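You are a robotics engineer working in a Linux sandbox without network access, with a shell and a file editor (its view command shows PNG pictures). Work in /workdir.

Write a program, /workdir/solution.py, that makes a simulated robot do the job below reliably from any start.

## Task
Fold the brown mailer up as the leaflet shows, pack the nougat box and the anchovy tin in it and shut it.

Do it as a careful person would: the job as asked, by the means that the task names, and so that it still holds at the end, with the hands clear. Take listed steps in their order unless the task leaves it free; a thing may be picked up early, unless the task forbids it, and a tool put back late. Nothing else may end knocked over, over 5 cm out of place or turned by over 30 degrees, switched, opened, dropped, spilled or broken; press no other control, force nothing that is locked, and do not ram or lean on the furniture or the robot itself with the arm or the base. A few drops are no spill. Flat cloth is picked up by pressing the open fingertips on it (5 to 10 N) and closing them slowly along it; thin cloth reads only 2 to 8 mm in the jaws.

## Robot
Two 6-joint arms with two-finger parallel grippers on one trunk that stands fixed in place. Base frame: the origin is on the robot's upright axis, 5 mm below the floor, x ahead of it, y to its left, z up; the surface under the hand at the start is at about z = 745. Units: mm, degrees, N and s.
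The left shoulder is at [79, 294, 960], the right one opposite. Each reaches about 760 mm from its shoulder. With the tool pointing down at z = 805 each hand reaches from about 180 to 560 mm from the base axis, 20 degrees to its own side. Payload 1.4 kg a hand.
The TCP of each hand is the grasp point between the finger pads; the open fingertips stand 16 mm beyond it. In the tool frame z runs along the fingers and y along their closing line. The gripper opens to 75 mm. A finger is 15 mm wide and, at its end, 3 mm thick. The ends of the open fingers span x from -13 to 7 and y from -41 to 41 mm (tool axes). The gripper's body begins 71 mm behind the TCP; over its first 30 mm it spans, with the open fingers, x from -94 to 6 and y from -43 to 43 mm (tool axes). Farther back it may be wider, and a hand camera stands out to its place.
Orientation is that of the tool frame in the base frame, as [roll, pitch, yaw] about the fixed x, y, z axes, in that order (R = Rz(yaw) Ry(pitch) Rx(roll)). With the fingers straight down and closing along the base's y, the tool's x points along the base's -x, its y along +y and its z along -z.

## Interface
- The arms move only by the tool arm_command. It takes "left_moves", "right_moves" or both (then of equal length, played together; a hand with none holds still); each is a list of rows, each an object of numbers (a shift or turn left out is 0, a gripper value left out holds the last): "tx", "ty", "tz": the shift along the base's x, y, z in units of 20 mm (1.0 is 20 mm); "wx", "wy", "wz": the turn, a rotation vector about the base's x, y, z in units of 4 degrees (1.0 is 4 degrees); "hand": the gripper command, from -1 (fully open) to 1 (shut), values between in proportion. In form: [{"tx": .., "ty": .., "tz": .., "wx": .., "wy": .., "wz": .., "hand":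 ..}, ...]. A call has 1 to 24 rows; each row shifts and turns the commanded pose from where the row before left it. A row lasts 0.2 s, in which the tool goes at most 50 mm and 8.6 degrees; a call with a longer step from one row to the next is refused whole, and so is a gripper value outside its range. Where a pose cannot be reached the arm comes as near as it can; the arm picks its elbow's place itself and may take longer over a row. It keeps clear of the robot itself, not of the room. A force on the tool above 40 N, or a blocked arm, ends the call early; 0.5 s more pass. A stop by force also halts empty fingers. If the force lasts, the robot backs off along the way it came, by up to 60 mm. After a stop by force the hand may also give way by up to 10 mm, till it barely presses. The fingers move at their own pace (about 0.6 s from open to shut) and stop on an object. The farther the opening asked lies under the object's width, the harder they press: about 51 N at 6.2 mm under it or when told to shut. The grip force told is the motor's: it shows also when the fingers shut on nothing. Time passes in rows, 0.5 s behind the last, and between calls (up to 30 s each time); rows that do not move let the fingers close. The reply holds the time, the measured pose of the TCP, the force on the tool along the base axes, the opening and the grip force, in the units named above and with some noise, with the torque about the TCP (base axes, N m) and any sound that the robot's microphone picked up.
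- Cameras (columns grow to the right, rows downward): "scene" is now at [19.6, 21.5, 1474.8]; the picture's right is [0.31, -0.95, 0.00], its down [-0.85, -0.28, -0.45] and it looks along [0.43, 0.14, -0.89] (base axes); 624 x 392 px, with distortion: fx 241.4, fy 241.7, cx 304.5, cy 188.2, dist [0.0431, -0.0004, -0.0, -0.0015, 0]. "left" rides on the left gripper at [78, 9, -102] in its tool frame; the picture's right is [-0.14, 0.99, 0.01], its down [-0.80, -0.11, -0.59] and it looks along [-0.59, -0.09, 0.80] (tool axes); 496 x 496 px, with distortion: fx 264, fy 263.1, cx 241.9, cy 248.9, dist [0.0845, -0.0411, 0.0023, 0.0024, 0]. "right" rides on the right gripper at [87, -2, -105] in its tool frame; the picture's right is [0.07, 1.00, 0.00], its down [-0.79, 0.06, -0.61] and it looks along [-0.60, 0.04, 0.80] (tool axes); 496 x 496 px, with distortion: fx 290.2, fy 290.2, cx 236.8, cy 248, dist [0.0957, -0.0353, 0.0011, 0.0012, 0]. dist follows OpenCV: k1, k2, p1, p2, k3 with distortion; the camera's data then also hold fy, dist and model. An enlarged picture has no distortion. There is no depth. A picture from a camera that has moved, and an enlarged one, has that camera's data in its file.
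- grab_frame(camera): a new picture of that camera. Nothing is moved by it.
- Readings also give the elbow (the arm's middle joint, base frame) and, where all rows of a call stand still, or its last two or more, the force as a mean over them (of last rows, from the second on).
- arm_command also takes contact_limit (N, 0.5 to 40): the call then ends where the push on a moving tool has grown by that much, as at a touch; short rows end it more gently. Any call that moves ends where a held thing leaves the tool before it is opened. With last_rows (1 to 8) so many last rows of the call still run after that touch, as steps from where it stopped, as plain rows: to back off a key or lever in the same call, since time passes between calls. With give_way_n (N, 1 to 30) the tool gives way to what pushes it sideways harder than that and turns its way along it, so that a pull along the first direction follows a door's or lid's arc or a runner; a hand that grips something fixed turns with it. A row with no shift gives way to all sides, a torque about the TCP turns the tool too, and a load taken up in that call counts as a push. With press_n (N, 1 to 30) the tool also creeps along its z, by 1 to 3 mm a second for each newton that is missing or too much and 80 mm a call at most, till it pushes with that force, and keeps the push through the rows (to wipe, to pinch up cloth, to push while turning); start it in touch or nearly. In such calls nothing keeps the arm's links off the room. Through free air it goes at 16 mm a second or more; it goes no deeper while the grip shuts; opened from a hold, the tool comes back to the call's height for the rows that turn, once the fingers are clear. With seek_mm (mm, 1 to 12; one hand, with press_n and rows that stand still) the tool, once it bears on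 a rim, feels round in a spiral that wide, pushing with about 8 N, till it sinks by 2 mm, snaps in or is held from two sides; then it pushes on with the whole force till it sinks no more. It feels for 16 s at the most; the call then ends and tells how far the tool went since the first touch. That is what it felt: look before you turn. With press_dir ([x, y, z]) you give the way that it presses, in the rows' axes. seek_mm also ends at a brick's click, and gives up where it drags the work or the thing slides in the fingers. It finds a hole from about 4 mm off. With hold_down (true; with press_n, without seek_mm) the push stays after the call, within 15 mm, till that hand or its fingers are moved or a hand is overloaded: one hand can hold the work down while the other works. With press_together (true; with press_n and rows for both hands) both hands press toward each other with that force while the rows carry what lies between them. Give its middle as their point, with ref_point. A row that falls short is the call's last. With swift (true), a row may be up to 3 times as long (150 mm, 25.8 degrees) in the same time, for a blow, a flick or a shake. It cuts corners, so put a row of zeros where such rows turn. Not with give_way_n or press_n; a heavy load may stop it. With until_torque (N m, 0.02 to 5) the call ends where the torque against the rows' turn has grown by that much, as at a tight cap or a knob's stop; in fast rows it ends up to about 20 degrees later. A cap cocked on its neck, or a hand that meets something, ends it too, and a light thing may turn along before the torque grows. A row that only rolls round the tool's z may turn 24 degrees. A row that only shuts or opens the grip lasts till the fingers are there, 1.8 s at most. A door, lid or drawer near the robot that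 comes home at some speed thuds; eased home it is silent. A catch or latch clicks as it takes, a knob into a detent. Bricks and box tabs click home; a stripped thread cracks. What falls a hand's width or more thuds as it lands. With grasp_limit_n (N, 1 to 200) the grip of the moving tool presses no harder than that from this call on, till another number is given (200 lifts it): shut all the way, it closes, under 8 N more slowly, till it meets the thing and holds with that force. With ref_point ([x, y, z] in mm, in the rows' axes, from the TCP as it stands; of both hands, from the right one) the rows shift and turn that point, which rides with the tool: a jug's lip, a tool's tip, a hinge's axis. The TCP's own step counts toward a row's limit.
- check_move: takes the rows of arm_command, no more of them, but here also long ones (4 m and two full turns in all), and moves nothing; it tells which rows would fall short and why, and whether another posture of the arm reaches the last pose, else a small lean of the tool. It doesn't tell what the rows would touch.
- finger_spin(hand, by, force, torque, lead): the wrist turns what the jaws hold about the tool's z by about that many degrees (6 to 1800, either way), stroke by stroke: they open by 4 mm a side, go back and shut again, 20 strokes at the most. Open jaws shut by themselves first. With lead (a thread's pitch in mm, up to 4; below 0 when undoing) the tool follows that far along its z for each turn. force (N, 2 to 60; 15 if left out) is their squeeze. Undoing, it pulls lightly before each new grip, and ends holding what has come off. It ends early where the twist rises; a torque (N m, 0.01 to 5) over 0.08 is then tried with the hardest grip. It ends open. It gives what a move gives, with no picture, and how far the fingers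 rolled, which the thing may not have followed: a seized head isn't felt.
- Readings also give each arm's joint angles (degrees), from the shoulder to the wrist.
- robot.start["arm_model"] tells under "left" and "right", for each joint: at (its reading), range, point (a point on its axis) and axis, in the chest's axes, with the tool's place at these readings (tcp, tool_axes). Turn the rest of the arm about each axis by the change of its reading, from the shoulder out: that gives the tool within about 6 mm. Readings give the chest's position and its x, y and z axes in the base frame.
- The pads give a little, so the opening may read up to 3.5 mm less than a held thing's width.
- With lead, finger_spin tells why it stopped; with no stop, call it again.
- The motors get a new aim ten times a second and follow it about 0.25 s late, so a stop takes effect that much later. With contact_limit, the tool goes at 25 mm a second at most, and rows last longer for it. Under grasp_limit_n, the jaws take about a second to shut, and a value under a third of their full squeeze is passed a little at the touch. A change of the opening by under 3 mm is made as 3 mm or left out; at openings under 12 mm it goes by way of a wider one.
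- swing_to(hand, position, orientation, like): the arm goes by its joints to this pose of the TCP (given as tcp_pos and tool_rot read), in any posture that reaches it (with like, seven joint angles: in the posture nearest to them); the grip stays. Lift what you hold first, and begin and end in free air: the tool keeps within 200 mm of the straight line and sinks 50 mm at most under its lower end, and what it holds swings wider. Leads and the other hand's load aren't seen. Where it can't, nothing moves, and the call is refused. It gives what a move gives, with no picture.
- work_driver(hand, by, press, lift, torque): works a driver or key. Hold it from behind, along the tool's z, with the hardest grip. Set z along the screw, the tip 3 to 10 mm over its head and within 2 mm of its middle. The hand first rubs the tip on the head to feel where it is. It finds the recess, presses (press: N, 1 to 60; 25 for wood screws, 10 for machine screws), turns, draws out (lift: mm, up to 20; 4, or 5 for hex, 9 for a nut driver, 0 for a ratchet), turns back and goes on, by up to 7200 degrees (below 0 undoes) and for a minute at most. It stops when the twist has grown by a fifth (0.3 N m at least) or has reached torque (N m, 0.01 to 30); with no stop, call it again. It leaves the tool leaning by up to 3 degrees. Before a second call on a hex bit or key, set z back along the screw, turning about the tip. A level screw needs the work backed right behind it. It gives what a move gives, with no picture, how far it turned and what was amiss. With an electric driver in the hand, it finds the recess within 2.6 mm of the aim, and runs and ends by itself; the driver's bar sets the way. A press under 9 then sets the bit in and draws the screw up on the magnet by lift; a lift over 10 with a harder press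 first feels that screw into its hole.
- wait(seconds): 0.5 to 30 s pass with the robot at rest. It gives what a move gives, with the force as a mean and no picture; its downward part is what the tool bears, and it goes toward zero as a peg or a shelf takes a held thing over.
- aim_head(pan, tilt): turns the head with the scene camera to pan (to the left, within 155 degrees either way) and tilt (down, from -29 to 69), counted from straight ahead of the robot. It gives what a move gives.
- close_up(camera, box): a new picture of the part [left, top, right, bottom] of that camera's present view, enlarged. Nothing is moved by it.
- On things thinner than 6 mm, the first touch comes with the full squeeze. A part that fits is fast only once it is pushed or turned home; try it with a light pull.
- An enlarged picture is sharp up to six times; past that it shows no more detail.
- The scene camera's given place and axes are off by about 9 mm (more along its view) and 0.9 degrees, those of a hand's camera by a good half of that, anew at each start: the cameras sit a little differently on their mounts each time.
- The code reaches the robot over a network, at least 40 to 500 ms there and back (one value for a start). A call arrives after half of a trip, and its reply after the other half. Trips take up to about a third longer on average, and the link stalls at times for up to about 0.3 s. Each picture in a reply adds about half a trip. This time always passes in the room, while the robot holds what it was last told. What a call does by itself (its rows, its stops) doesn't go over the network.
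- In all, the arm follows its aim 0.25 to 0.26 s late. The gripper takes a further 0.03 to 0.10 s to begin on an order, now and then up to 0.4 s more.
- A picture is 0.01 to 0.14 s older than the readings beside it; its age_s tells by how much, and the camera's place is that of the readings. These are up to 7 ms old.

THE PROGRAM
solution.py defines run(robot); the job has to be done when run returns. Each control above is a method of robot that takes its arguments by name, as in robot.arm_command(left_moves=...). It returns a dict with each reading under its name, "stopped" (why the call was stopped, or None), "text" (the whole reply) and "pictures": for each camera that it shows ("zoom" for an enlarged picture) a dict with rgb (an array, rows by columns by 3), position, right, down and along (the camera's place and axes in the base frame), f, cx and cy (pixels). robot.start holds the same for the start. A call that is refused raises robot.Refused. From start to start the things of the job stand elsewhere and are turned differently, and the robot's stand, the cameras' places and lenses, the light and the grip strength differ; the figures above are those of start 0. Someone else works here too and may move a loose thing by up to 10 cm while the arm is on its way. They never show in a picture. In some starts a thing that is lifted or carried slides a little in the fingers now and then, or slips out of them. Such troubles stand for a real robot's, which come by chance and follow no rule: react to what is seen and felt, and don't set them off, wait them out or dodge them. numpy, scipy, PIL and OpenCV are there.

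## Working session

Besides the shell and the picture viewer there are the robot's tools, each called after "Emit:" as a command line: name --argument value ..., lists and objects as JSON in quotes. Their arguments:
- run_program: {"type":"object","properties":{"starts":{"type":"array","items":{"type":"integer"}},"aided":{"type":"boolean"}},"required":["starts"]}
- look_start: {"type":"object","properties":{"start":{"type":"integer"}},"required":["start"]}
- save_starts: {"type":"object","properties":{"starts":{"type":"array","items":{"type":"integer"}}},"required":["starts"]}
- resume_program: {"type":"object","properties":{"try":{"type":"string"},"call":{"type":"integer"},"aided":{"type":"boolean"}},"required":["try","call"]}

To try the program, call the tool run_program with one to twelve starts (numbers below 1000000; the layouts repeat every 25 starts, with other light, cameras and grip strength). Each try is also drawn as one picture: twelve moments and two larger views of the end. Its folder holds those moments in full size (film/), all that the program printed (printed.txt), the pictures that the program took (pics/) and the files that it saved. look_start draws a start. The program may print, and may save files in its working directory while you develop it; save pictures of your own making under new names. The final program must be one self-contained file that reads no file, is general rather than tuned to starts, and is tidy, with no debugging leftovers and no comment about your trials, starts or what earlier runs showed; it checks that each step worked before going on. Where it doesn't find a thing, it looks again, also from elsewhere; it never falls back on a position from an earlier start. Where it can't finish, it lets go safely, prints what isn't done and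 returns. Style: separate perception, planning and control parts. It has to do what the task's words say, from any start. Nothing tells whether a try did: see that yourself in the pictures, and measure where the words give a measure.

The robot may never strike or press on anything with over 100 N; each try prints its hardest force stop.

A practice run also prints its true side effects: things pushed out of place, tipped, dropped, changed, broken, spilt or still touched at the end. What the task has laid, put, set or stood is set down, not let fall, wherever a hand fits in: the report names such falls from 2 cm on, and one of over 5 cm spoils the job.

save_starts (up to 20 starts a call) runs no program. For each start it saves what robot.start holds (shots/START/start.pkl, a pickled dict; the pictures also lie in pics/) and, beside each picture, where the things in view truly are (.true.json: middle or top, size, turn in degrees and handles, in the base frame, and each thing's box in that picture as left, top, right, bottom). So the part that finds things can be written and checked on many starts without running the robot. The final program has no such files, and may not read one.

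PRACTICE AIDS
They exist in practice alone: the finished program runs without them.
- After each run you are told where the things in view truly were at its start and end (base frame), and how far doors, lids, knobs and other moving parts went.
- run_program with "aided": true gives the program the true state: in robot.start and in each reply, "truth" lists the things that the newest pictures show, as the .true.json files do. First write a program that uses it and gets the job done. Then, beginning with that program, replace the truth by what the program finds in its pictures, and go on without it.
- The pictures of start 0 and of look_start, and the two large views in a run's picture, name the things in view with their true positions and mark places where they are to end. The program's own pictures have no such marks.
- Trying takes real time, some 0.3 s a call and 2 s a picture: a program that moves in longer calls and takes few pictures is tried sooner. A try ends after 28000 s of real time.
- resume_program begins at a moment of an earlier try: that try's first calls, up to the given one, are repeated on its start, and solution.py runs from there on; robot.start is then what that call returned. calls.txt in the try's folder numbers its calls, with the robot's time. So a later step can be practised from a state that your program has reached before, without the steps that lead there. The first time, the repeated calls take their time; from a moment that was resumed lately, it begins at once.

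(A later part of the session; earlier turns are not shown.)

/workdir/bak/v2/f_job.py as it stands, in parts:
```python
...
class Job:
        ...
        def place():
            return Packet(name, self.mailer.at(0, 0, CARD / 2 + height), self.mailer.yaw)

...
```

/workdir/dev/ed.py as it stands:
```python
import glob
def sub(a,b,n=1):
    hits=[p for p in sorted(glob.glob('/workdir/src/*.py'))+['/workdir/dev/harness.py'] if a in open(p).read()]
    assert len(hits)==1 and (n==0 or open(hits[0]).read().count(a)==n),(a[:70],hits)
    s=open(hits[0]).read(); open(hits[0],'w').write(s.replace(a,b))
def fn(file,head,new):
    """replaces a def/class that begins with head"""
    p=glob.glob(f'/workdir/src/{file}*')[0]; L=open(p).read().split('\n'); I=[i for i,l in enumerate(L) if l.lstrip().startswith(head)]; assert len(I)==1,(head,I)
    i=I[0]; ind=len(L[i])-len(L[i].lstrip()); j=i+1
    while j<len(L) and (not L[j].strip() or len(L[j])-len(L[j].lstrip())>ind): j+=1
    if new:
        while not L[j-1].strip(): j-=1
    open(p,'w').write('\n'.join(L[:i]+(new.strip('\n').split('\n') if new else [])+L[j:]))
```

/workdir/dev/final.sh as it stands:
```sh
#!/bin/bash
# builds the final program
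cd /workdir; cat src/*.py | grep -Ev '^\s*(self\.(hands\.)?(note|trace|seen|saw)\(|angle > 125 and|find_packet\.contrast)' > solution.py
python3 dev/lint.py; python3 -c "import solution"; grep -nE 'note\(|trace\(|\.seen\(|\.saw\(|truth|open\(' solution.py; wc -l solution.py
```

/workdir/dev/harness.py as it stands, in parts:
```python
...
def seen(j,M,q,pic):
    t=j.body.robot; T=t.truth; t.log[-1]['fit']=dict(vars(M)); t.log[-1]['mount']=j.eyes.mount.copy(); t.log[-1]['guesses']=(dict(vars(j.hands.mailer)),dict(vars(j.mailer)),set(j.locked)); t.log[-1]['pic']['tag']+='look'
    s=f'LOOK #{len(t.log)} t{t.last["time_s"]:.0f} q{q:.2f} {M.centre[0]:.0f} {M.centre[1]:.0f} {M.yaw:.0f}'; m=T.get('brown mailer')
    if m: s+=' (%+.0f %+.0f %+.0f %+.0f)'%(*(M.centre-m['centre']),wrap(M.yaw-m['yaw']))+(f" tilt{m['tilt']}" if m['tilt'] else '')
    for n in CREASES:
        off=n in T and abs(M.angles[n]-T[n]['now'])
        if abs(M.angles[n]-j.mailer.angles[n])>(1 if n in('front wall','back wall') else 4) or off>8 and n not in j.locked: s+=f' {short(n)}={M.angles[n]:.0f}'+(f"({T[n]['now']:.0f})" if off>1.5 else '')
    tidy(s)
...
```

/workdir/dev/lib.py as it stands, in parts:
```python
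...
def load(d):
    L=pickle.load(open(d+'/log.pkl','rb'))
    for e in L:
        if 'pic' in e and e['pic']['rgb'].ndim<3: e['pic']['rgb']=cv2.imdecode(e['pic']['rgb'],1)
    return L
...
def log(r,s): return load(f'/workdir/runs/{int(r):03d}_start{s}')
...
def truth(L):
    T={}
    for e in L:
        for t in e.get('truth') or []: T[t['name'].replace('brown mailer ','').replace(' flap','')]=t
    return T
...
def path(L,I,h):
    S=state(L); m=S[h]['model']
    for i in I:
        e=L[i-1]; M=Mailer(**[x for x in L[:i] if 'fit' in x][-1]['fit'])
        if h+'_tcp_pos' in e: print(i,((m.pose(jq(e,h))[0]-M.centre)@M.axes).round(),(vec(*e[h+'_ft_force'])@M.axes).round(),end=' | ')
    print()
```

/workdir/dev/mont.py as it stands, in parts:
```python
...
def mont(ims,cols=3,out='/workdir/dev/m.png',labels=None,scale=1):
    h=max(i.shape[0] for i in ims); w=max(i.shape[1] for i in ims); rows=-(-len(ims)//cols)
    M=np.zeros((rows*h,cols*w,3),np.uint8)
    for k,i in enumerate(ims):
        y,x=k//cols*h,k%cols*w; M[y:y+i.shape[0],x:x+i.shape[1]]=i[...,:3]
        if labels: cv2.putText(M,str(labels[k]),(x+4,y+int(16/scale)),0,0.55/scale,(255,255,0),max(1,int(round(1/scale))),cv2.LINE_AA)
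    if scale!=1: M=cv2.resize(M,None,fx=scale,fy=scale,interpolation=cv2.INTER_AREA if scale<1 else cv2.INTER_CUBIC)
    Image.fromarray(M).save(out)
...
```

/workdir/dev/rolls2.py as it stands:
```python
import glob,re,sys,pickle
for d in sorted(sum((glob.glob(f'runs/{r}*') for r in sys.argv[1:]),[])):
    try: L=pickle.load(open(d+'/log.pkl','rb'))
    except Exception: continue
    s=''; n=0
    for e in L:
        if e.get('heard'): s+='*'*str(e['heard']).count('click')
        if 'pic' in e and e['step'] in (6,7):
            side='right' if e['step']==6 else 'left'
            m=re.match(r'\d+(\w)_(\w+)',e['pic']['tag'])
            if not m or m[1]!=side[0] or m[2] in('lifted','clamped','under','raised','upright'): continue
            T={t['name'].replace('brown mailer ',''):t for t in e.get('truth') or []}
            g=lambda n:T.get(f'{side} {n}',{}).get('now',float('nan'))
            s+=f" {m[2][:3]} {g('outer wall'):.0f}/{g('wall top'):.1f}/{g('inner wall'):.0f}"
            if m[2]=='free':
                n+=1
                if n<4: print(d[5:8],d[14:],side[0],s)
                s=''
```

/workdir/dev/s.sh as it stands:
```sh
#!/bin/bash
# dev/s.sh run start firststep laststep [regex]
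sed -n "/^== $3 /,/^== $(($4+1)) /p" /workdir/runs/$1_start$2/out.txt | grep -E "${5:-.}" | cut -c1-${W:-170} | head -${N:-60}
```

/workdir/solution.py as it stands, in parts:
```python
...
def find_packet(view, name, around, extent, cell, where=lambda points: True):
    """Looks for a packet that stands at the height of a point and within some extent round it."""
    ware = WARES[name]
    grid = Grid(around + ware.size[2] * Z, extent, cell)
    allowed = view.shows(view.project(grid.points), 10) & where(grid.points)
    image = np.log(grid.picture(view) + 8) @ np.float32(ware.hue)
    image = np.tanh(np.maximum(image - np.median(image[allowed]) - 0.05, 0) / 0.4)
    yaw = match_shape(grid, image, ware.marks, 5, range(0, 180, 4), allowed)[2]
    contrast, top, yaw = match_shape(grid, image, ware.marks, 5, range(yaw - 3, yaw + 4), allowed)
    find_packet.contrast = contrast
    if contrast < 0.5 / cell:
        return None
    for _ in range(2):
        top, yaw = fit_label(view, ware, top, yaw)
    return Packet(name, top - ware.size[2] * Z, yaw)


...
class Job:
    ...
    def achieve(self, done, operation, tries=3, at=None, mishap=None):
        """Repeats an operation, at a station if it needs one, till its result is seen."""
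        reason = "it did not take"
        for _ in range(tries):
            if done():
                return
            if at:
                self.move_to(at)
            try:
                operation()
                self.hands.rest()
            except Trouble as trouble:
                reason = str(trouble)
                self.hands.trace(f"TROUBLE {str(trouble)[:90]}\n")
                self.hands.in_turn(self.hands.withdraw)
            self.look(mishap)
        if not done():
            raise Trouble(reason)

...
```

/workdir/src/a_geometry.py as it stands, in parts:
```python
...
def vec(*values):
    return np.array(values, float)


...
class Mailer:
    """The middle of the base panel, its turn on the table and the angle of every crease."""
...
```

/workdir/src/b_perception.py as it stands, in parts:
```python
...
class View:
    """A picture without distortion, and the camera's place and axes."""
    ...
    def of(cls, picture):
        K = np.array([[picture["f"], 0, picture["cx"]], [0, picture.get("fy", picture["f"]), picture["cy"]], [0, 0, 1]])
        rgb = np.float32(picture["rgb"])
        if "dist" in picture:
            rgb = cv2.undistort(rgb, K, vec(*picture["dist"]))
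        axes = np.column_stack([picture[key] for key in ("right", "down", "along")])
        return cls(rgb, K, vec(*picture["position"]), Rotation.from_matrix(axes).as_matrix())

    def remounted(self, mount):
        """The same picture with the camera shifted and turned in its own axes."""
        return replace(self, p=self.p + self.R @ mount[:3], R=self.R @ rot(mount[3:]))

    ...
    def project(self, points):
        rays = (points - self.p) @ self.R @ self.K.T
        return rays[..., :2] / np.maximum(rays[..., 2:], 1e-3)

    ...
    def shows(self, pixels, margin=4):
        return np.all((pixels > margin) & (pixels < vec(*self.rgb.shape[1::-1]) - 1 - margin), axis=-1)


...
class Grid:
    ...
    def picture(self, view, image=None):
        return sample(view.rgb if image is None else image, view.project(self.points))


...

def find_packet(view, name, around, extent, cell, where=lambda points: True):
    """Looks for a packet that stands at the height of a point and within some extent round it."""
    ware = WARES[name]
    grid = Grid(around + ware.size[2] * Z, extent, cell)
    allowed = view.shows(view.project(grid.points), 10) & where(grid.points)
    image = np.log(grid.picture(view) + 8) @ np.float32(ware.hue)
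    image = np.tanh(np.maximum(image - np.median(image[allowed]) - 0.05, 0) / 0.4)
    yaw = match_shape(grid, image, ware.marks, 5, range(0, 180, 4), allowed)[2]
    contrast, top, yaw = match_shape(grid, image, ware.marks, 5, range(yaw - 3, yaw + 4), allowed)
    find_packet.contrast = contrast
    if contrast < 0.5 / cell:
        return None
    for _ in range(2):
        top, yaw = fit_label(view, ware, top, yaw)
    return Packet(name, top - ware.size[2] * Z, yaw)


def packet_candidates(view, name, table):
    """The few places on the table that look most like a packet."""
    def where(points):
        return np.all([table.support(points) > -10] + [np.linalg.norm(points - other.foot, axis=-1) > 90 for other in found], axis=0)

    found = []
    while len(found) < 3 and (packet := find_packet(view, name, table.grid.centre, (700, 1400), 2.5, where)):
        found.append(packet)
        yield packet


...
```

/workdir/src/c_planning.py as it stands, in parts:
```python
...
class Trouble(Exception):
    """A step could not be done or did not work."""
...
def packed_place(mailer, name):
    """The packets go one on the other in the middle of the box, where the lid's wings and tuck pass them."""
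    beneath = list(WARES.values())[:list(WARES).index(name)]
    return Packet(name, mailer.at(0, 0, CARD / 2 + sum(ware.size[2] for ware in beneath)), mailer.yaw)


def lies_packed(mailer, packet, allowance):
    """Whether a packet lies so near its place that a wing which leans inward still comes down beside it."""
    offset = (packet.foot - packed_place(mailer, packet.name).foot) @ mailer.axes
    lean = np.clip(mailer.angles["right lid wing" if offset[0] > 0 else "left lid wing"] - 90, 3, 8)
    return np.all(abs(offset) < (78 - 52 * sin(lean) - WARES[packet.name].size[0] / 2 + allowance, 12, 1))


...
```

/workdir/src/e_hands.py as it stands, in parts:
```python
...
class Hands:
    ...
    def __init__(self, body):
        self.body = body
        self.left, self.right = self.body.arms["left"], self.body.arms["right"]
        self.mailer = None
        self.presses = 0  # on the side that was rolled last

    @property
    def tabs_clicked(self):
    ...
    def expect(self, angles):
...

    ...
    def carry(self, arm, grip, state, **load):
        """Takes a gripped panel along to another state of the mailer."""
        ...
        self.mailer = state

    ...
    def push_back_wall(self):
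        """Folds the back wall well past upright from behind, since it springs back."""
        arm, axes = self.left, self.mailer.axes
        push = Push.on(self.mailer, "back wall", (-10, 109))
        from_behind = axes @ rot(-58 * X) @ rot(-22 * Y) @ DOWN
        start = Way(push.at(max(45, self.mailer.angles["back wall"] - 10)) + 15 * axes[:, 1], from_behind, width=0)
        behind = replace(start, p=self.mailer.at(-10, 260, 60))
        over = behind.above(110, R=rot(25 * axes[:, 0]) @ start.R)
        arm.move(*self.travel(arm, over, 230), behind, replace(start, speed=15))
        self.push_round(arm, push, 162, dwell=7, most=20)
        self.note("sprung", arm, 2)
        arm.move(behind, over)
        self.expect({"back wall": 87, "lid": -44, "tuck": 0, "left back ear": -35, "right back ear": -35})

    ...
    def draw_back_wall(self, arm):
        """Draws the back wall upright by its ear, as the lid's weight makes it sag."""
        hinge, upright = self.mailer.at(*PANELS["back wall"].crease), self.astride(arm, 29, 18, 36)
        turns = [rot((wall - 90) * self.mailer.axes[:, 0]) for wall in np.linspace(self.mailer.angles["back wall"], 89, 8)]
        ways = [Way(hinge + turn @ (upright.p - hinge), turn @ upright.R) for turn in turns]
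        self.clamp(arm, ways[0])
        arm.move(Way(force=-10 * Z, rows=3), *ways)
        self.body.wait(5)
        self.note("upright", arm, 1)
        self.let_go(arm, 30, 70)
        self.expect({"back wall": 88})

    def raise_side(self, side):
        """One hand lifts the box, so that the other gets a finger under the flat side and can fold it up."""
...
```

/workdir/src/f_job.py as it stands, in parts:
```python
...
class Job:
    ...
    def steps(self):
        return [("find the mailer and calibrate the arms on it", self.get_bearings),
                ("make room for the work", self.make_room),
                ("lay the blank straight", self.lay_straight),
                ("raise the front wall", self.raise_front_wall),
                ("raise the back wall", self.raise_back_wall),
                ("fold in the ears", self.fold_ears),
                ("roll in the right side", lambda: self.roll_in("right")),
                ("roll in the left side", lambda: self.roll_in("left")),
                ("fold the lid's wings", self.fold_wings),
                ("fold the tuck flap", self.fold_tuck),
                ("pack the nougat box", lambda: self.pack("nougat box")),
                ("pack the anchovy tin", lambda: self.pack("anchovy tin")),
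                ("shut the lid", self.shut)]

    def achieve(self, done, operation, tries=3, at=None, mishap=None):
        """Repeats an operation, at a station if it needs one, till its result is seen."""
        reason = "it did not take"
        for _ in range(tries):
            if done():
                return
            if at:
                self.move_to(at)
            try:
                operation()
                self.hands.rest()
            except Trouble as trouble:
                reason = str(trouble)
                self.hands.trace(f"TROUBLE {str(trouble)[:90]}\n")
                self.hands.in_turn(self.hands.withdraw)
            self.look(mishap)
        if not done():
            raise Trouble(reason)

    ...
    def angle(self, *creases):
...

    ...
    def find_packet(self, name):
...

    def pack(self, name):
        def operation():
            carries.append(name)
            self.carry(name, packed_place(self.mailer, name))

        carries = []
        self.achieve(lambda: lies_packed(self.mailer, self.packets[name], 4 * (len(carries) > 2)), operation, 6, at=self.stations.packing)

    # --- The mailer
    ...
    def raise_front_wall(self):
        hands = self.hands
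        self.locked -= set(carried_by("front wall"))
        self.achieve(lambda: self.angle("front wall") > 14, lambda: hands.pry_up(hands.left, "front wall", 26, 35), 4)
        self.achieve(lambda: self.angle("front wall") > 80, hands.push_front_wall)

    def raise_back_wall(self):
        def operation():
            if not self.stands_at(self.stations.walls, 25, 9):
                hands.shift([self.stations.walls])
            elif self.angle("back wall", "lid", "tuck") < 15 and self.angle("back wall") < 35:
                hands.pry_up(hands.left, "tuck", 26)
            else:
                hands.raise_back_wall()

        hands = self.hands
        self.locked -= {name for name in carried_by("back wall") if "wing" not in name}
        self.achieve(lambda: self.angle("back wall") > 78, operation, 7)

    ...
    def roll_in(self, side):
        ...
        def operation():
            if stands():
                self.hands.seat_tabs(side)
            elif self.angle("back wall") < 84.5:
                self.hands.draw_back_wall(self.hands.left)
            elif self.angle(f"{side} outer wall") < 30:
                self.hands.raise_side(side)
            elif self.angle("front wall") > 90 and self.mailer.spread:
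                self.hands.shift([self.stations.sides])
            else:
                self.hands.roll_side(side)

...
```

View /workdir/dev/m.png

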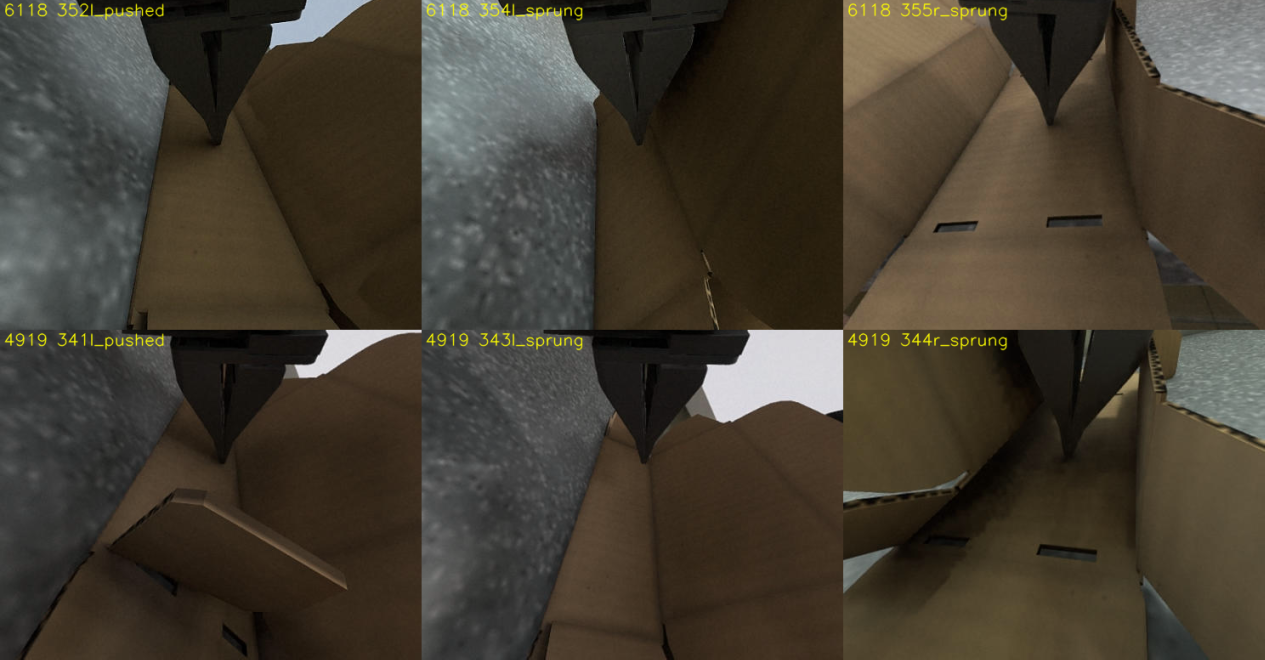

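```bash
cd /workdir && for s in 4713 6011; do dev/s.sh 088 $s 10 10 'SAW|SHOVE|slid|TROUB|NOTE|placed|picked'| cut -c1-135; done; for s in 5022 2305 4919; do dev/s.sh 088 $s 10 10 'SAW' | tail -1 | cut -c1-135; done; python3 dev/rolls2.py 088 | cut -c1-170; dev/s.sh 088 6118 1 1 | cut -c1-140;  dev/s.sh 088 2305 5 5 'pushed|LOOK' | cut -c1-140
```

```text
SHOVE
. slid [[209.0, -386.0, 751.0]] #716 t1429 r e[1 1 2] F[-3 2 -7] w0.7
SAW #721 nou [293.5 -420. 734.5] 90 -> ([-84.6, 19.0], -2) c0.64 true ([214.0, -394.0, 743.0], 89.0, 0) right p15 [270. -0.] w12
. slid [[264.0, -401.0, 751.0]] #732 t1462 r e[1 1 0] F[2 1 -7] w0.0
SAW #740 nou [263.7 -387.9 734.5] 92 -> ([-2.4, -8.5], 1) c0.78 true ([267.0, -395.0, 743.0], 92.0, 0) right p15 [272. -0.] w12
. picked #742 t1488 r e[-1 -1 -3] F[0 0 0] w48.6 | 422 6 -1 t=69
. placed #758 t1513 r e[-1 0 2] F[0 0 0] w48.6 | 422 6 -1
SAW #762 nou [404.5 11.2 737.5] -0 -> ([1.5, -0.5], 0) c0.62 true ([413.0, 5.0, 746.0], 179.0, 0)
SAW #768 nou [406. 10.7 737.5] 0 -> ([1.5, -1.5], 0) c0.73 true ([413.0, 5.0, 746.0], 179.0, 0) left p15 [0. -0.] w13
. picked #770 t1547 l e[-2 -1 2] F[0 0 0] w49.1 | 422 5 -1
. placed #786 t1573 l e[0 -1 5] F[0 -1 -1] w49.1 | 422 5 -1
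SAW #790 nou [414.4 11.2 737.5] -0 -> ([0.5, 1.5], 0) c0.69 true ([422.0, 8.0, 746.0], 179.0, 0)
SAW #672 nou [323.2 -484.8 737.4] 120 -> ([-0.2, -7.5], 0) c0.78 true ([324.0, -484.0, 747.0], 120.0, 0) right p15 [300. 0.] w12
. picked #674 t1298 r e[-7 -1 0] F[0 0 0] w49.0 | 411 10 0 l=-59 t=69
. placed #691 t1326 r e[-1 0 2] F[1 0 0] w49.0 | 411 10 0
SAW #695 nou [419.7 5.9 740.4] 0 -> ([-0.5, -2.0], 0) c0.75 true ([421.0, 8.0, 750.0], -180.0, 0)
SAW #701 nou [419.2 3.9 740.4] 0 -> ([0.0, 0.0], 0) c0.80 true ([421.0, 8.0, 750.0], -180.0, 0) left p15 [0. 0.] w13
. picked #703 t1359 l e[-2 -3 -1] F[0 0 0] w49.0 | 411 6 1
. placed #719 t1384 l e[-1 1 2] F[0 0 1] w49.0 | 411 6 1
SAW #723 nou [409.5 5.4 740.4] 0 -> ([1.5, 3.5], 0) c0.78 true ([412.0, 13.0, 750.0], -180.0, 0)
SAW #698 nou [405.1 9. 737.8] 0 -> ([9.0, 2.5], 0) c0.76 true ([411.0, 12.0, 749.0], -180.0, 0)
SAW #706 nou [421. 5.3 749.8] -1 -> ([5.0, -2.4], 0) c0.79 true ([427.0, 9.0, 758.0], 179.0, 0)
SAW #729 nou [402.1 5.6 737.9] 0 -> ([2.5, 0.5], 0) c0.76 true ([413.0, 13.0, 746.0], 1.0, 0)
088 2305 r  out 82/3.3/2 ove 90/98.3/14 dow 90/98.4/46 shu 89/75.0/96 squ 90/69.2/111** sea 90/81.1/99 fre 90/81.1/98
088 2305 l  top 90/94.1/86 out 82/2.2/2 ove 90/99.6/16 dow 90/99.4/49 shu 89/73.4/99 squ 90/71.6/109** sea 90/81.0/99 fre 90/81.1/98
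088 4713 r  out 82/2.5/2 ove 90/98.9/13 dow 90/99.2/48 shu 89/75.6/95 squ 90/71.9/108** sea 90/81.3/99 fre 90/81.4/98
088 4713 l  top 90/94.3/86 out 81/2.9/2 ove 90/99.3/12 dow 90/99.4/47 shu 89/77.5/92 squ 90/76.2/104** sea 90/81.1/99 fre 90/81.3/98
088 4919 r  out 82/2.7/2 ove 90/98.7/13 dow 90/99.3/46 shu 90/74.4/97 squ 90/76.3/104** sea 90/81.1/99 fre 90/81.3/98
088 4919 l  top 90/94.3/86 out 81/3.0/2 ove 90/99.2/11 dow 90/99.4/48** shu 90/80.4/99 squ 90/81.3/99 fre 90/81.4/98
088 5022 r  out 84/2.8/2 ove 90/99.6/16 dow 90/99.3/45 shu 90/70.9/104 squ 90/75.9/104** sea 90/80.8/100 fre 90/80.9/98
088 5022 l  top 90/94.8/86 out 84/2.6/2 ove 90/99.2/16 dow 90/99.1/46 shu 89/72.4/101 squ 90/71.4/109** sea 90/80.6/100 fre 90/81.2/98
088 6011 r  out 82/2.7/2 ove 90/98.8/12 dow 90/99.4/45 shu 89/75.7/95 squ 90/70.8/109** sea 90/81.0/99 fre 90/81.0/98
088 6011 l  top 90/94.9/86 out 82/2.5/2 ove 90/99.5/13 dow 90/99.4/48 shu 89/74.9/96 squ 90/74.1/106** sea 90/81.2/99 fre 90/81.2/98
== 1 make room for the work #85 t132 cpu8
stations [[455.0, 80.0], [455.0, 80.0], [455.0, 40.0], [460.0, 60.0], [445.0, 10.0]]
SAW #98 nou [543.7 499. 745.5] 23 -> ([-31.1, 41.3], 0) c0.53 true ([462.0, 526.0, 754.0], 24.0, 0) left p15 [23 0] w13
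SAW #102 nou [512.6 540.3 745.5] 23 -> ([-41.9, -18.6], 0) c0.65 true ([462.0, 526.0, 754.0], 24.0, 0) left p15 [23 0] w13
SAW #106 nou [470.7 521.7 745.5] 23 -> ([0.3, 0.7], 0) c0.78 true ([462.0, 526.0, 754.0], 24.0, 0) left p15 [23 0] w13
. picked #108 t167 l e[1 0 2] F[0 0 0] w48.7 | 464 137 -78
. carried #112 t176 l e[-2 1 1] F[0 0 0] w48.7 | 464 137 -78
. placed #124 t187 l e[2 1 5] F[0 0 1] w48.7 | 464 137 -78
SAW #128 nou [545. 515. 745.5] 0 -> ([-1.0, 0.5], 0) c0.64 true ([536.0, 525.0, 754.0], 1.0, 0)
LOOK #130 t204 q0.97 466 131 -79 (+2 -6 +0 -1)
SAW #134 anc [453.2 -231.3 745.5] 15 -> ([-1.6, -2.9], 0) c0.45 true ([457.0, -228.0, 756.0], -164.0, 0) right p15 [15 0] w13
. picked #136 t219 r e[-3 1 -2] F[0 0 0] w43.3 | 464 137 -78
NOTE 137 ['stopped in row 6 (right hand): the held thing left the tool'] ['carry', 'pick']
TROUBLE the jaws do not hold the packet
LOOK #143 t234 q0.97 467 131 -79 (+3 -6 +0 -1)
SAW #147 anc [451.6 -234.3 745.5] 15 -> ([0.7, 3.3], 0) c0.44 true ([458.0, -226.0, 756.0], -164.0, 0) right p15 [15 0] w13
. picked #149 t250 r e[-3 0 -1] F[0 0 0] w43.3 | 464 137 -78
. carried #153 t258 r e[-1 0 1] F[0 0 0] w43.3 | 464 137 -78
. placed #165 t269 r e[-1 0 3] F[0 0 0] w43.3 | 464 137 -78
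SAW #170 anc [455. -400. 745.5] 0 -> ([5.0, 4.5], 0) c0.54 true ([466.0, -392.0, 756.0], -179.0, 0)
LOOK #172 t286 q0.97 466 131 -79 (+2 -6 +0 -1)
== 2 lay the blank straight #173 t288 cpu14
LOOK #379 t625 q0.97 441 3 -91 (+2 -5 +0 -1) fw=89 bw=87 t=7 rbe=-42
. pushed #411 t668 l e[-2 3 2] F[-5 -4 -3] w0.0 | 439 9 -90 bw=98 fw=87 lbe=-42 lfe=142 llw=-7 l=-56 rbe=-42 rfe=-40
. pushed #439 t702 l e[2 1 -1] F[0 1 1] w0.0 | 439 9 -90 bw=83 lbe=149 lfe=85 llw=-1 l=-39
LOOK #444 t713 q0.98 441 3 -91 (+2 -6 +0 -1) fw=87 bw=84 t=14 lfe=86 lbe=88
. pushed #474 t754 r e[0 -1 -1] F[0 1 -1] w0.0 | 440 9 -90 bw=82 lbe=88 rfe=145
. pushed #502 t788 r e[1 -1 -2] F[1 2 -1] w0.0 | 440 8 -90 bw=85 rbe=144 rfe=85
LOOK #507 t798 q0.98 442 2 -91 (+2 -6 +0 -1) rfe=86 rbe=84
```

```bash
cd /workdir && cat > /tmp/e.py <<'E'
exec(open('/workdir/dev/ed.py').read())
sub("dwell=7, most=20)","dwell=7, most=27)")
sub('''    def achieve(self, done, operation, tries=3, at=None, mishap=None):
        """Repeats an operation, at a station if it needs one, till its result is seen."""
        reason = "it did not take"
        for _ in range(tries):
            if done():
                return
''','''    def achieve(self, done, operation, tries=3, at=None, mishap=None, passable=None):
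        """Repeats an operation, at a station if it needs one, till its result is seen. After three tries a passable one will do."""
        reason, passable = "it did not take", passable or done
        for tried in range(tries):
            if done() or tried >= 3 and passable():
                return
''')
sub('''        if not done():
            raise Trouble(reason)''','''        if not passable():
            raise Trouble(reason)''')
fn('f','def pack(','''
    def pack(self, name):
        def packed(allowance=0):
            return lies_packed(self.mailer, self.packets[name], allowance)

        self.achieve(packed, lambda: self.carry(name, packed_place(self.mailer, name)), 6, at=self.stations.packing,
                     passable=lambda: packed(4))
''')
sub('''self.achieve(lambda: self.angle("front wall") > 80, hands.push_front_wall)''','''self.achieve(lambda: self.angle("front wall") > 87, hands.push_front_wall, passable=lambda: self.angle("front wall") > 80)''')
sub('''self.achieve(lambda: self.angle("back wall") > 78, operation, 7)''','''self.achieve(lambda: self.angle("back wall") > 86, operation, 7, passable=lambda: self.angle("back wall") > 80)''')
sub('''self.angle("back wall") < 84.5:''','''self.angle("back wall") < 84.5 - self.hands.draws:''')
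sub('''        self.presses = 0  # on the side that was rolled last
''','''        self.presses = 0  # on the side that was rolled last
        self.draws = 0  # at the back wall
''')
sub('''        self.expect({"back wall": 88})
''','''        self.expect({"back wall": 88})
        self.draws += 1
''')
E
python3 /tmp/e.py; for d in runs/0{69,70,75,79,81,87,88}_*; do sed -n '/^== 3/,/^== 4/p' $d/out.txt | grep LOOK | tail -1 | grep -o 'fw=[0-9]*'; done | sort | uniq -c | tr '\n' ' '; grep -h "SAW.* anc" runs/0{69,70,75,79,81,87,88}_*/out.txt | grep -o " c[0-9.]*" | sort | head -8 | tr '\n' ' '; sed -n '/^class Eyes/,$p' src/b_perception.py
```

```text
      2 fw=80       3 fw=81       5 fw=94      33 fw=95       8 fw=96  c0.32  c0.34  c0.38  c0.41  c0.43  c0.44  c0.44  c0.45 class Eyes:
    """Takes pictures and gives them the cameras' true places."""

    def __init__(self, body):
        self.body, self.mount, self.frame = body, np.zeros(6), None

    def aim(self, pan=5, tilt=62):
        self.body.call("aim_head", pan=pan, tilt=tilt)

    def whole(self):
        self.frame = View.of(self.body.call("grab_frame", camera="scene")["pictures"]["scene"])
        return self.frame.remounted(self.mount)

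    def zoom(self, points, margin=30):
        pixels = self.frame.remounted(self.mount).project(np.reshape(points, (-1, 1, 3)) + rectangle(2 * margin, 2 * margin))
        size = vec(*self.frame.rgb.shape[1::-1])
        box = np.r_[np.clip(pixels.min(axis=(0, 1)), 0, size - 40), np.clip(pixels.max(axis=(0, 1)), 40, size)]
        return View.of(self.body.call("close_up", camera="scene", box=box.tolist())["pictures"]["zoom"]).remounted(self.mount)

    def sighting(self, arm):
        self.body.wait(0.5)
        return View.of(self.body.call("grab_frame", camera=arm.hand)["pictures"][arm.hand]), arm.joints

    def from_hand(self, arm):
        view, q = self.sighting(arm)
        return view.on_arm(arm.model, q)

    def level_on(self, guess):
        """Corrects the head camera's tilt by the flat blank. Gives the blank's place, or None if it doesn't fit."""
        view = self.zoom(np.vstack(guess.outlines()))
        located, _, support = locate_camera(view, guess)
        if support < 0.7:
            return None
        turn = rotvec(view.R @ located.R.T)[2]
        self.mount = self.frame.mount_of(replace(view, R=rot(turn * Z) @ located.R))
        return Mailer(view.p + rot(turn * Z) @ (guess.centre - located.p), guess.yaw + turn)
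```

```bash
cd /workdir && for d in runs/0{69,70,75,79,81,87,88}_*; do sed -n '/^== 3/,/^== 4/p' $d/out.txt | sed -n '/pushed.*F\[[-0-9]* [-0-9]* -\([6-9]\|1[0-9]\)/,$p' | grep LOOK | grep -v "fw=9[3-7]" | sed "s|^|${d##*/} |" | cut -c1-130; done; grep "SAW.* anc" runs/0{69,70,75,79,81,87,88}_*/out.txt | grep -E " c0.(3|4[0-3])" | cut -c6-150
```

```text
070_start96 LOOK #277 t472 q0.94 410 69 -3 (-6 +6 -1 +1) fw=81 lfe=-45 rfe=-44
070_start97 LOOK #269 t418 q0.97 408 67 -6 (+1 +3 -2 +0) fw=79 lfe=-45 rfe=-33
070_start97 LOOK #308 t474 q0.97 410 58 -7 (+1 +3 -2 +1)
075_start2204 LOOK #308 t458 q0.88 408 83 -3 (-0 +1 -1 -0) fw=80 lfe=-43(-41) rfe=-40
079_start84 LOOK #276 t443 q0.92 409 71 -3 (+2 -1 -0 +0) fw=81 lfe=-42 rfe=-41
079_start99 LOOK #235 t447 q0.87 409 73 -3 (-3 +4 +0 +1) fw=80 lfe=-44 rfe=-37
081_start3114 LOOK #239 t419 q0.92 443 89 -2 (+11 +3 -3 +1) fw=79 lfe=-44 rfe=-35
087_start2000 LOOK #250 t458 q0.92 407 78 -3 (+7 +3 +0 +1) fw=81 lfe=-42 rfe=-41
087_start4204 LOOK #306 t463 q0.90 413 74 -2 (+1 -5 -0 -1) fw=80 lfe=-43(-41) rfe=-41
087_start5022 LOOK #271 t459 q0.88 414 64 -2 (+3 -1 -3 -0) fw=80 lfe=-45 rfe=-37
087_start5022 LOOK #310 t520 q0.90 418 55 -3 (+2 -1 -3 -0)
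069_start75/out.txt:SAW #634 anc [385. -393.5 744.9] 0 -> None c0.32 true ([342.0, -484.0, 755.0], 5.0, 0) right p15 [0. -1.] w13
070_start96/out.txt:SAW #124 anc [506.7 363.8 734.8] 19 -> ([-82.4, -11.7], -3) c0.34 true ([434.0, 346.0, 746.0], -164.0, 0) left p15 [19 30] w1
070_start98/out.txt:SAW #715 anc [413.4 13.1 762.7] -1 -> ([4.2, -0.6], -1) c0.43 true ([408.0, 11.0, 775.0], 178.0, 0)
075_start2408/out.txt:SAW #690 anc [410.4 12.2 756.9] -0 -> ([3.6, 0.0], -1) c0.41 true ([412.0, 14.0, 767.0], -1.0, 0)
081_start3114/out.txt:SAW #645 anc [433. 8.8 758.2] -0 -> ([4.5, 1.0], 0) c0.38 true ([421.0, 7.0, 771.0], 180.0, 0)
```

```bash
cd /workdir && python3 - <<'E'
exec(open('/workdir/dev/ed.py').read())
sub('''self.angle("front wall") > 87, hands.push_front_wall, passable=lambda: self.angle("front wall") > 80)''','''self.angle("front wall") > 74, hands.push_front_wall)''')
E
cat > dev/t12.py <<'E'
import sys; sys.path.insert(0,'/workdir/dev')
from lib import *
out=[]
for d in sorted(glob.glob('/workdir/runs/0[678]*/log.pkl')):
    L=pickle.load(open(d,'rb')); r=[]
    for step in (10,11):
        I=[i for i,e in enumerate(L) if e['step']==step and 'pic' in e and e['pic']['tag'].endswith('s_saw')]
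        F=[e for e in L if 'fit' in e and e['step']==step]
        if not I or not F: continue
        p=L[I[-1]]['pic']; p['rgb']=cv2.imdecode(p['rgb'],1); M=Mailer(**F[-1]['fit']); place=packed_place(M,'anchovy tin')
        find_packet(View.of(p).remounted(F[-1]['mount']),'anchovy tin',place.foot,(60,60),1.5); r.append(round(float(find_packet.contrast),2))
    if len(r)==2: out.append(r)
o=np.array(out); print(len(o),'absent',sorted(o[:,0].tolist())[-8:],'present',sorted(o[:,1].tolist())[:8])
E
python3 dev/t12.py
```

```text
35 absent [0.38, 0.38, 0.39, 0.39, 0.39, 0.4, 0.46, 0.49] present [0.5, 0.51, 0.52, 0.52, 0.52, 0.52, 0.52, 0.53]
```

```bash
cd /workdir && python3 - <<'E'
import sys; sys.path.insert(0,'/workdir/dev')
from lib import *
ims=[]
for r,s in ((81,3114),(75,2408),(88,5022),(88,2305)):
    L=log(r,s)
    for step in (10,11):
        e=[e for e in L if e['step']==step and 'pic' in e and e['pic']['tag'].endswith('s_saw')][-1]; ims.append(e['pic']['rgb'][:,100:520])
mont(ims,4,scale=.7)
E
sed -n 60,116p src/b_perception.py
```

```text
        return rays[..., :2] / np.maximum(rays[..., 2:], 1e-3)

    def on_level(self, height):
        """The point at this height that each pixel sees."""
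        v, u = np.indices(self.rgb.shape[:2])
        rays = np.dstack([u, v, np.ones_like(u)]) @ (self.R @ np.linalg.inv(self.K)).T
        return self.p + rays * (height - self.p[2]) / np.minimum(rays[..., 2:], -0.01)

    def shows(self, pixels, margin=4):
        return np.all((pixels > margin) & (pixels < vec(*self.rgb.shape[1::-1]) - 1 - margin), axis=-1)


@dataclass
class Grid:
    """A raster on a level plane. Its columns run along x and its rows along y."""
    centre: np.ndarray
    extent: tuple
    cell: float

    def __post_init__(self):
        x, y = (np.arange(-int(side / 2 / self.cell), int(side / 2 / self.cell) + 1) * self.cell for side in self.extent)
        self.points = self.centre + x[None, :, None] * X + y[:, None, None] * Y

    def pixels(self, points):
        return (points - self.points[0, 0])[..., :2] / self.cell

    def mask(self, polygons):
        return fill(np.zeros(self.points.shape[:2], np.uint8), map(self.pixels, polygons), 1) > 0

    def picture(self, view, image=None):
        return sample(view.rgb if image is None else image, view.project(self.points))


# --- Finding things by shape and colour

def match_shape(grid, image, shape, rim, yaws, allowed=True):
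    """The contrast, place and turn at which a shape is most above the rim round it."""
    size = 2 * (max(np.linalg.norm(polygon, axis=1).max() for polygon in shape) + rim + grid.cell)
    stamp, best = Grid(np.zeros(3), (size, size), grid.cell), (-np.inf,)
    for yaw in yaws:
        inside = stamp.mask([polygon @ rot(yaw * Z).T for polygon in shape])
        around = grow(inside, int(round(rim / grid.cell))) & ~inside
        contrast = allowed * cv2.filter2D(image, -1, np.float32(inside / inside.sum() - around / around.sum()))
        index = np.unravel_index(contrast.argmax(), contrast.shape)
        if contrast[index] > best[0]:
            best = (contrast[index], grid.points[index], yaw)
    return best


def find_blank(view, rough_height=742):
    """About where the flat blank lies, or None."""
    grid = Grid(vec(480, 0, rough_height), (900, 1400), 5)
    contrast, centre, yaw = match_shape(grid, tint(grid.picture(view), 0, 2), [panel.outline for panel in PANELS.values()],
                                        20, range(-180, 180, 4))
    return Mailer(centre, yaw) if contrast > 0.15 else None
```

View /workdir/dev/m.png

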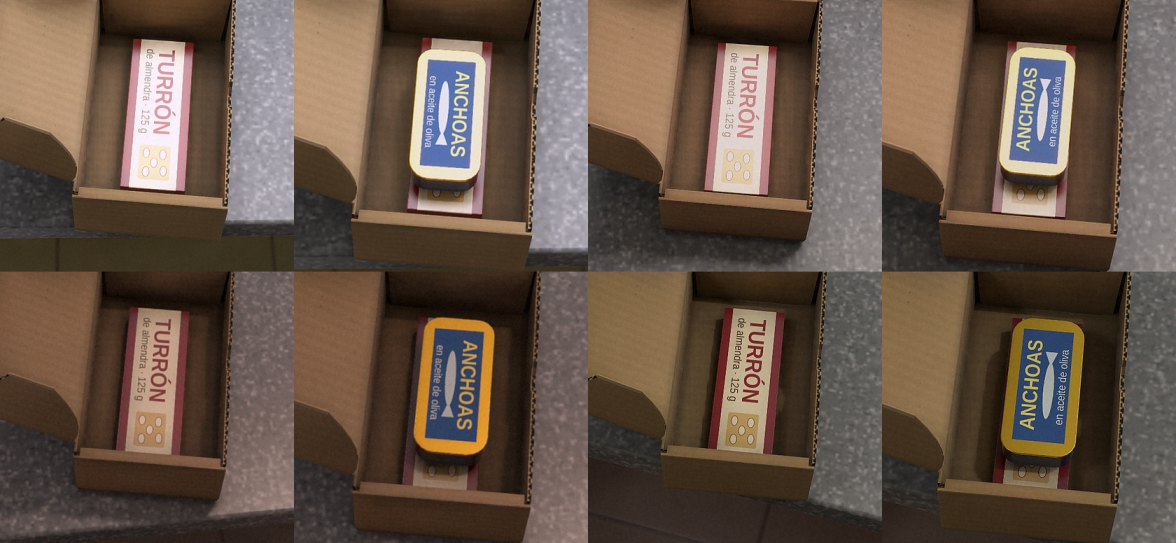

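```bash
cd /workdir && cat > dev/t12.py <<'E'
import sys; sys.path.insert(0,'/workdir/dev')
from lib import *
import collections
src=open('/workdir/src/b_perception.py').read(); f=src[src.index('def find_packet'):src.index('def packet_candidates')]
V={}
for floor in (-9,-0.25,-0.1):
    g=dict(globals()); exec(re.sub(r'(max\()?np.median\(image\[allowed\]\)(, [-0-9.]+\))?',f'max(np.median(image[allowed]),{floor})',f).replace('if contrast < 0.5 / cell','if 1').replace('return None','return contrast'),g); V[floor]=g['find_packet']
out=collections.defaultdict(list)
for d in sorted(glob.glob('/workdir/runs/0[678]*/log.pkl')):
    L=pickle.load(open(d,'rb'))
    for step in (1,10,11):
        I=[i for i,e in enumerate(L) if e['step']==step and 'pic' in e and e['pic']['tag'].endswith('s_saw')]
        F=[e for e in L if 'fit' in e and e['step']==step]
        if not I or not F: continue
        p=L[I[-1]]['pic']; p['rgb']=cv2.imdecode(p['rgb'],1); M=Mailer(**F[-1]['fit']); view=View.of(p).remounted(F[-1]['mount'])
        foot=packed_place(M,'anchovy tin').foot
        if step==1:
            t=truth([L[I[-1]]]).get('anchovy tin')
            if not t: continue
            foot=vec(*t['centre'][:2],M.centre[2]-1.5)
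        for k,fn in V.items():
            out['tin',step,k].append(round(float(fn(view,'anchovy tin',foot,(260,260),1.5)),2))
            if step==10: out['nou',step,k].append(round(float(fn(view,'nougat box',packed_place(M,'nougat box').foot,(260,260),1.5)),2))
for k,v in sorted(out.items()): v.sort(); print(k,len(v),v[:5],v[-5:])
E
python3 dev/t12.py
```

```text
numpy/_core/fromnumeric.py:3860: RuntimeWarning: Mean of empty slice.
  return _methods._mean(a, axis=axis, dtype=dtype,
numpy/_core/_methods.py:144: RuntimeWarning: invalid value encountered in divide
  ret = ret.dtype.type(ret / rcount)
Traceback (most recent call last):
  File "/workdir/dev/t12.py", line 22, in <module>
    out['tin',step,k].append(round(float(fn(view,'anchovy tin',foot,(260,260),1.5)),2))
                                         ~~^^^^^^^^^^^^^^^^^^^^^^^^^^^^^^^^^^^^^^^
  File "<string>", line 8, in find_packet
IndexError: tuple index out of range
```

```bash
cd /workdir && python3 - <<'E'
exec(open('/workdir/dev/ed.py').read())
sub('''    image = np.log(grid.picture(view) + 8) @ np.float32(ware.hue)
''','''    if not allowed.any():
        return None
    image = np.log(grid.picture(view) + 8) @ np.float32(ware.hue)
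''')
s=open('/workdir/dev/t12.py').read().replace(".replace('return None','return contrast')",".replace('return None','return 0',1).replace('return None','return contrast')"); open('/workdir/dev/t12.py','w').write(s)
E
python3 dev/t12.py
```

```text
('nou', 10, -9) 35 [0.56, 0.65, 0.67, 0.68, 0.68] [0.86, 0.86, 0.87, 0.87, 0.87]
('nou', 10, -0.25) 35 [0.56, 0.65, 0.67, 0.68, 0.68] [0.86, 0.86, 0.87, 0.87, 0.87]
('nou', 10, -0.1) 35 [0.56, 0.57, 0.65, 0.67, 0.68] [0.85, 0.86, 0.86, 0.87, 0.87]
('tin', 1, -9) 71 [0.0, 0.0, 0.0, 0.0, 0.0] [0.68, 0.68, 0.7, 0.7, 0.71]
('tin', 1, -0.25) 71 [0.0, 0.0, 0.0, 0.0, 0.0] [0.68, 0.68, 0.7, 0.7, 0.71]
('tin', 1, -0.1) 71 [0.0, 0.0, 0.0, 0.0, 0.0] [0.68, 0.68, 0.7, 0.7, 0.71]
('tin', 10, -9) 35 [0.29, 0.32, 0.33, 0.34, 0.34] [0.45, 0.48, 0.5, 0.51, 0.51]
('tin', 10, -0.25) 35 [0.04, 0.06, 0.06, 0.07, 0.07] [0.27, 0.27, 0.27, 0.29, 0.31]
('tin', 10, -0.1) 35 [0.0, 0.01, 0.01, 0.01, 0.01] [0.11, 0.11, 0.13, 0.16, 0.16]
('tin', 11, -9) 64 [0.23, 0.28, 0.31, 0.32, 0.33] [0.84, 0.84, 0.84, 0.86, 0.87]
('tin', 11, -0.25) 64 [0.05, 0.05, 0.06, 0.06, 0.07] [0.75, 0.75, 0.76, 0.79, 0.81]
('tin', 11, -0.1) 64 [0.0, 0.01, 0.01, 0.01, 0.01] [0.7, 0.7, 0.71, 0.76, 0.77]
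```

```bash
cd /workdir && python3 - <<'E'
s=open('/workdir/dev/t12.py').read().replace("out['tin',step,k]","out['tin',step>1,'anchovy tin' in (T:=truth([L[I[-1]]])) and bool(view.shows(view.project(vec(*T['anchovy tin']['centre'])),110)),k]").replace("(-9,-0.25,-0.1)","(-0.17,-0.1)"); open('/workdir/dev/t12.py','w').write(s)
E
python3 dev/t12.py
```

```text
('nou', 10, -0.17) 35 [0.56, 0.64, 0.65, 0.67, 0.68] [0.86, 0.86, 0.87, 0.87, 0.87]
('nou', 10, -0.1) 35 [0.56, 0.57, 0.65, 0.67, 0.68] [0.85, 0.86, 0.86, 0.87, 0.87]
('tin', False, False, -0.17) 7 [0.0, 0.0, 0.0, 0.0, 0.0] [0.0, 0.0, 0.0, 0.0, 0.0]
('tin', False, False, -0.1) 7 [0.0, 0.0, 0.0, 0.0, 0.0] [0.0, 0.0, 0.0, 0.0, 0.0]
('tin', False, True, -0.17) 64 [0.54, 0.54, 0.54, 0.54, 0.56] [0.68, 0.68, 0.7, 0.7, 0.71]
('tin', False, True, -0.1) 64 [0.54, 0.54, 0.54, 0.54, 0.54] [0.68, 0.68, 0.7, 0.7, 0.71]
('tin', True, False, -0.17) 64 [0.01, 0.01, 0.01, 0.02, 0.02] [0.21, 0.22, 0.23, 0.24, 0.24]
('tin', True, False, -0.1) 64 [0.0, 0.0, 0.01, 0.01, 0.01] [0.16, 0.18, 0.18, 0.21, 0.22]
('tin', True, True, -0.17) 35 [0.54, 0.54, 0.56, 0.56, 0.59] [0.73, 0.73, 0.74, 0.77, 0.79]
('tin', True, True, -0.1) 35 [0.5, 0.51, 0.53, 0.53, 0.56] [0.7, 0.7, 0.71, 0.76, 0.77]
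```

```bash
cd /workdir && python3 - <<'E'
exec(open('/workdir/dev/ed.py').read())
sub('''    image = np.tanh(np.maximum(image - np.median(image[allowed]) - 0.05, 0) / 0.4)
''','''    ground = max(np.median(image[allowed]), -0.15)  # against brown card, white would pass for blue
    image = np.tanh(np.maximum(image - ground - 0.05, 0) / 0.4)
''')
sub('''        except Trouble as trouble:
            job.hands.in_turn''','''        except Exception as trouble:  # whatever went wrong, the hands let go
            job.hands.in_turn''')
E
cp -r src bak/v9; dev/final.sh; cp solution.py bak/final_089.py
```

```text
unused def run
longest line 144 3
2085 solution.py
```

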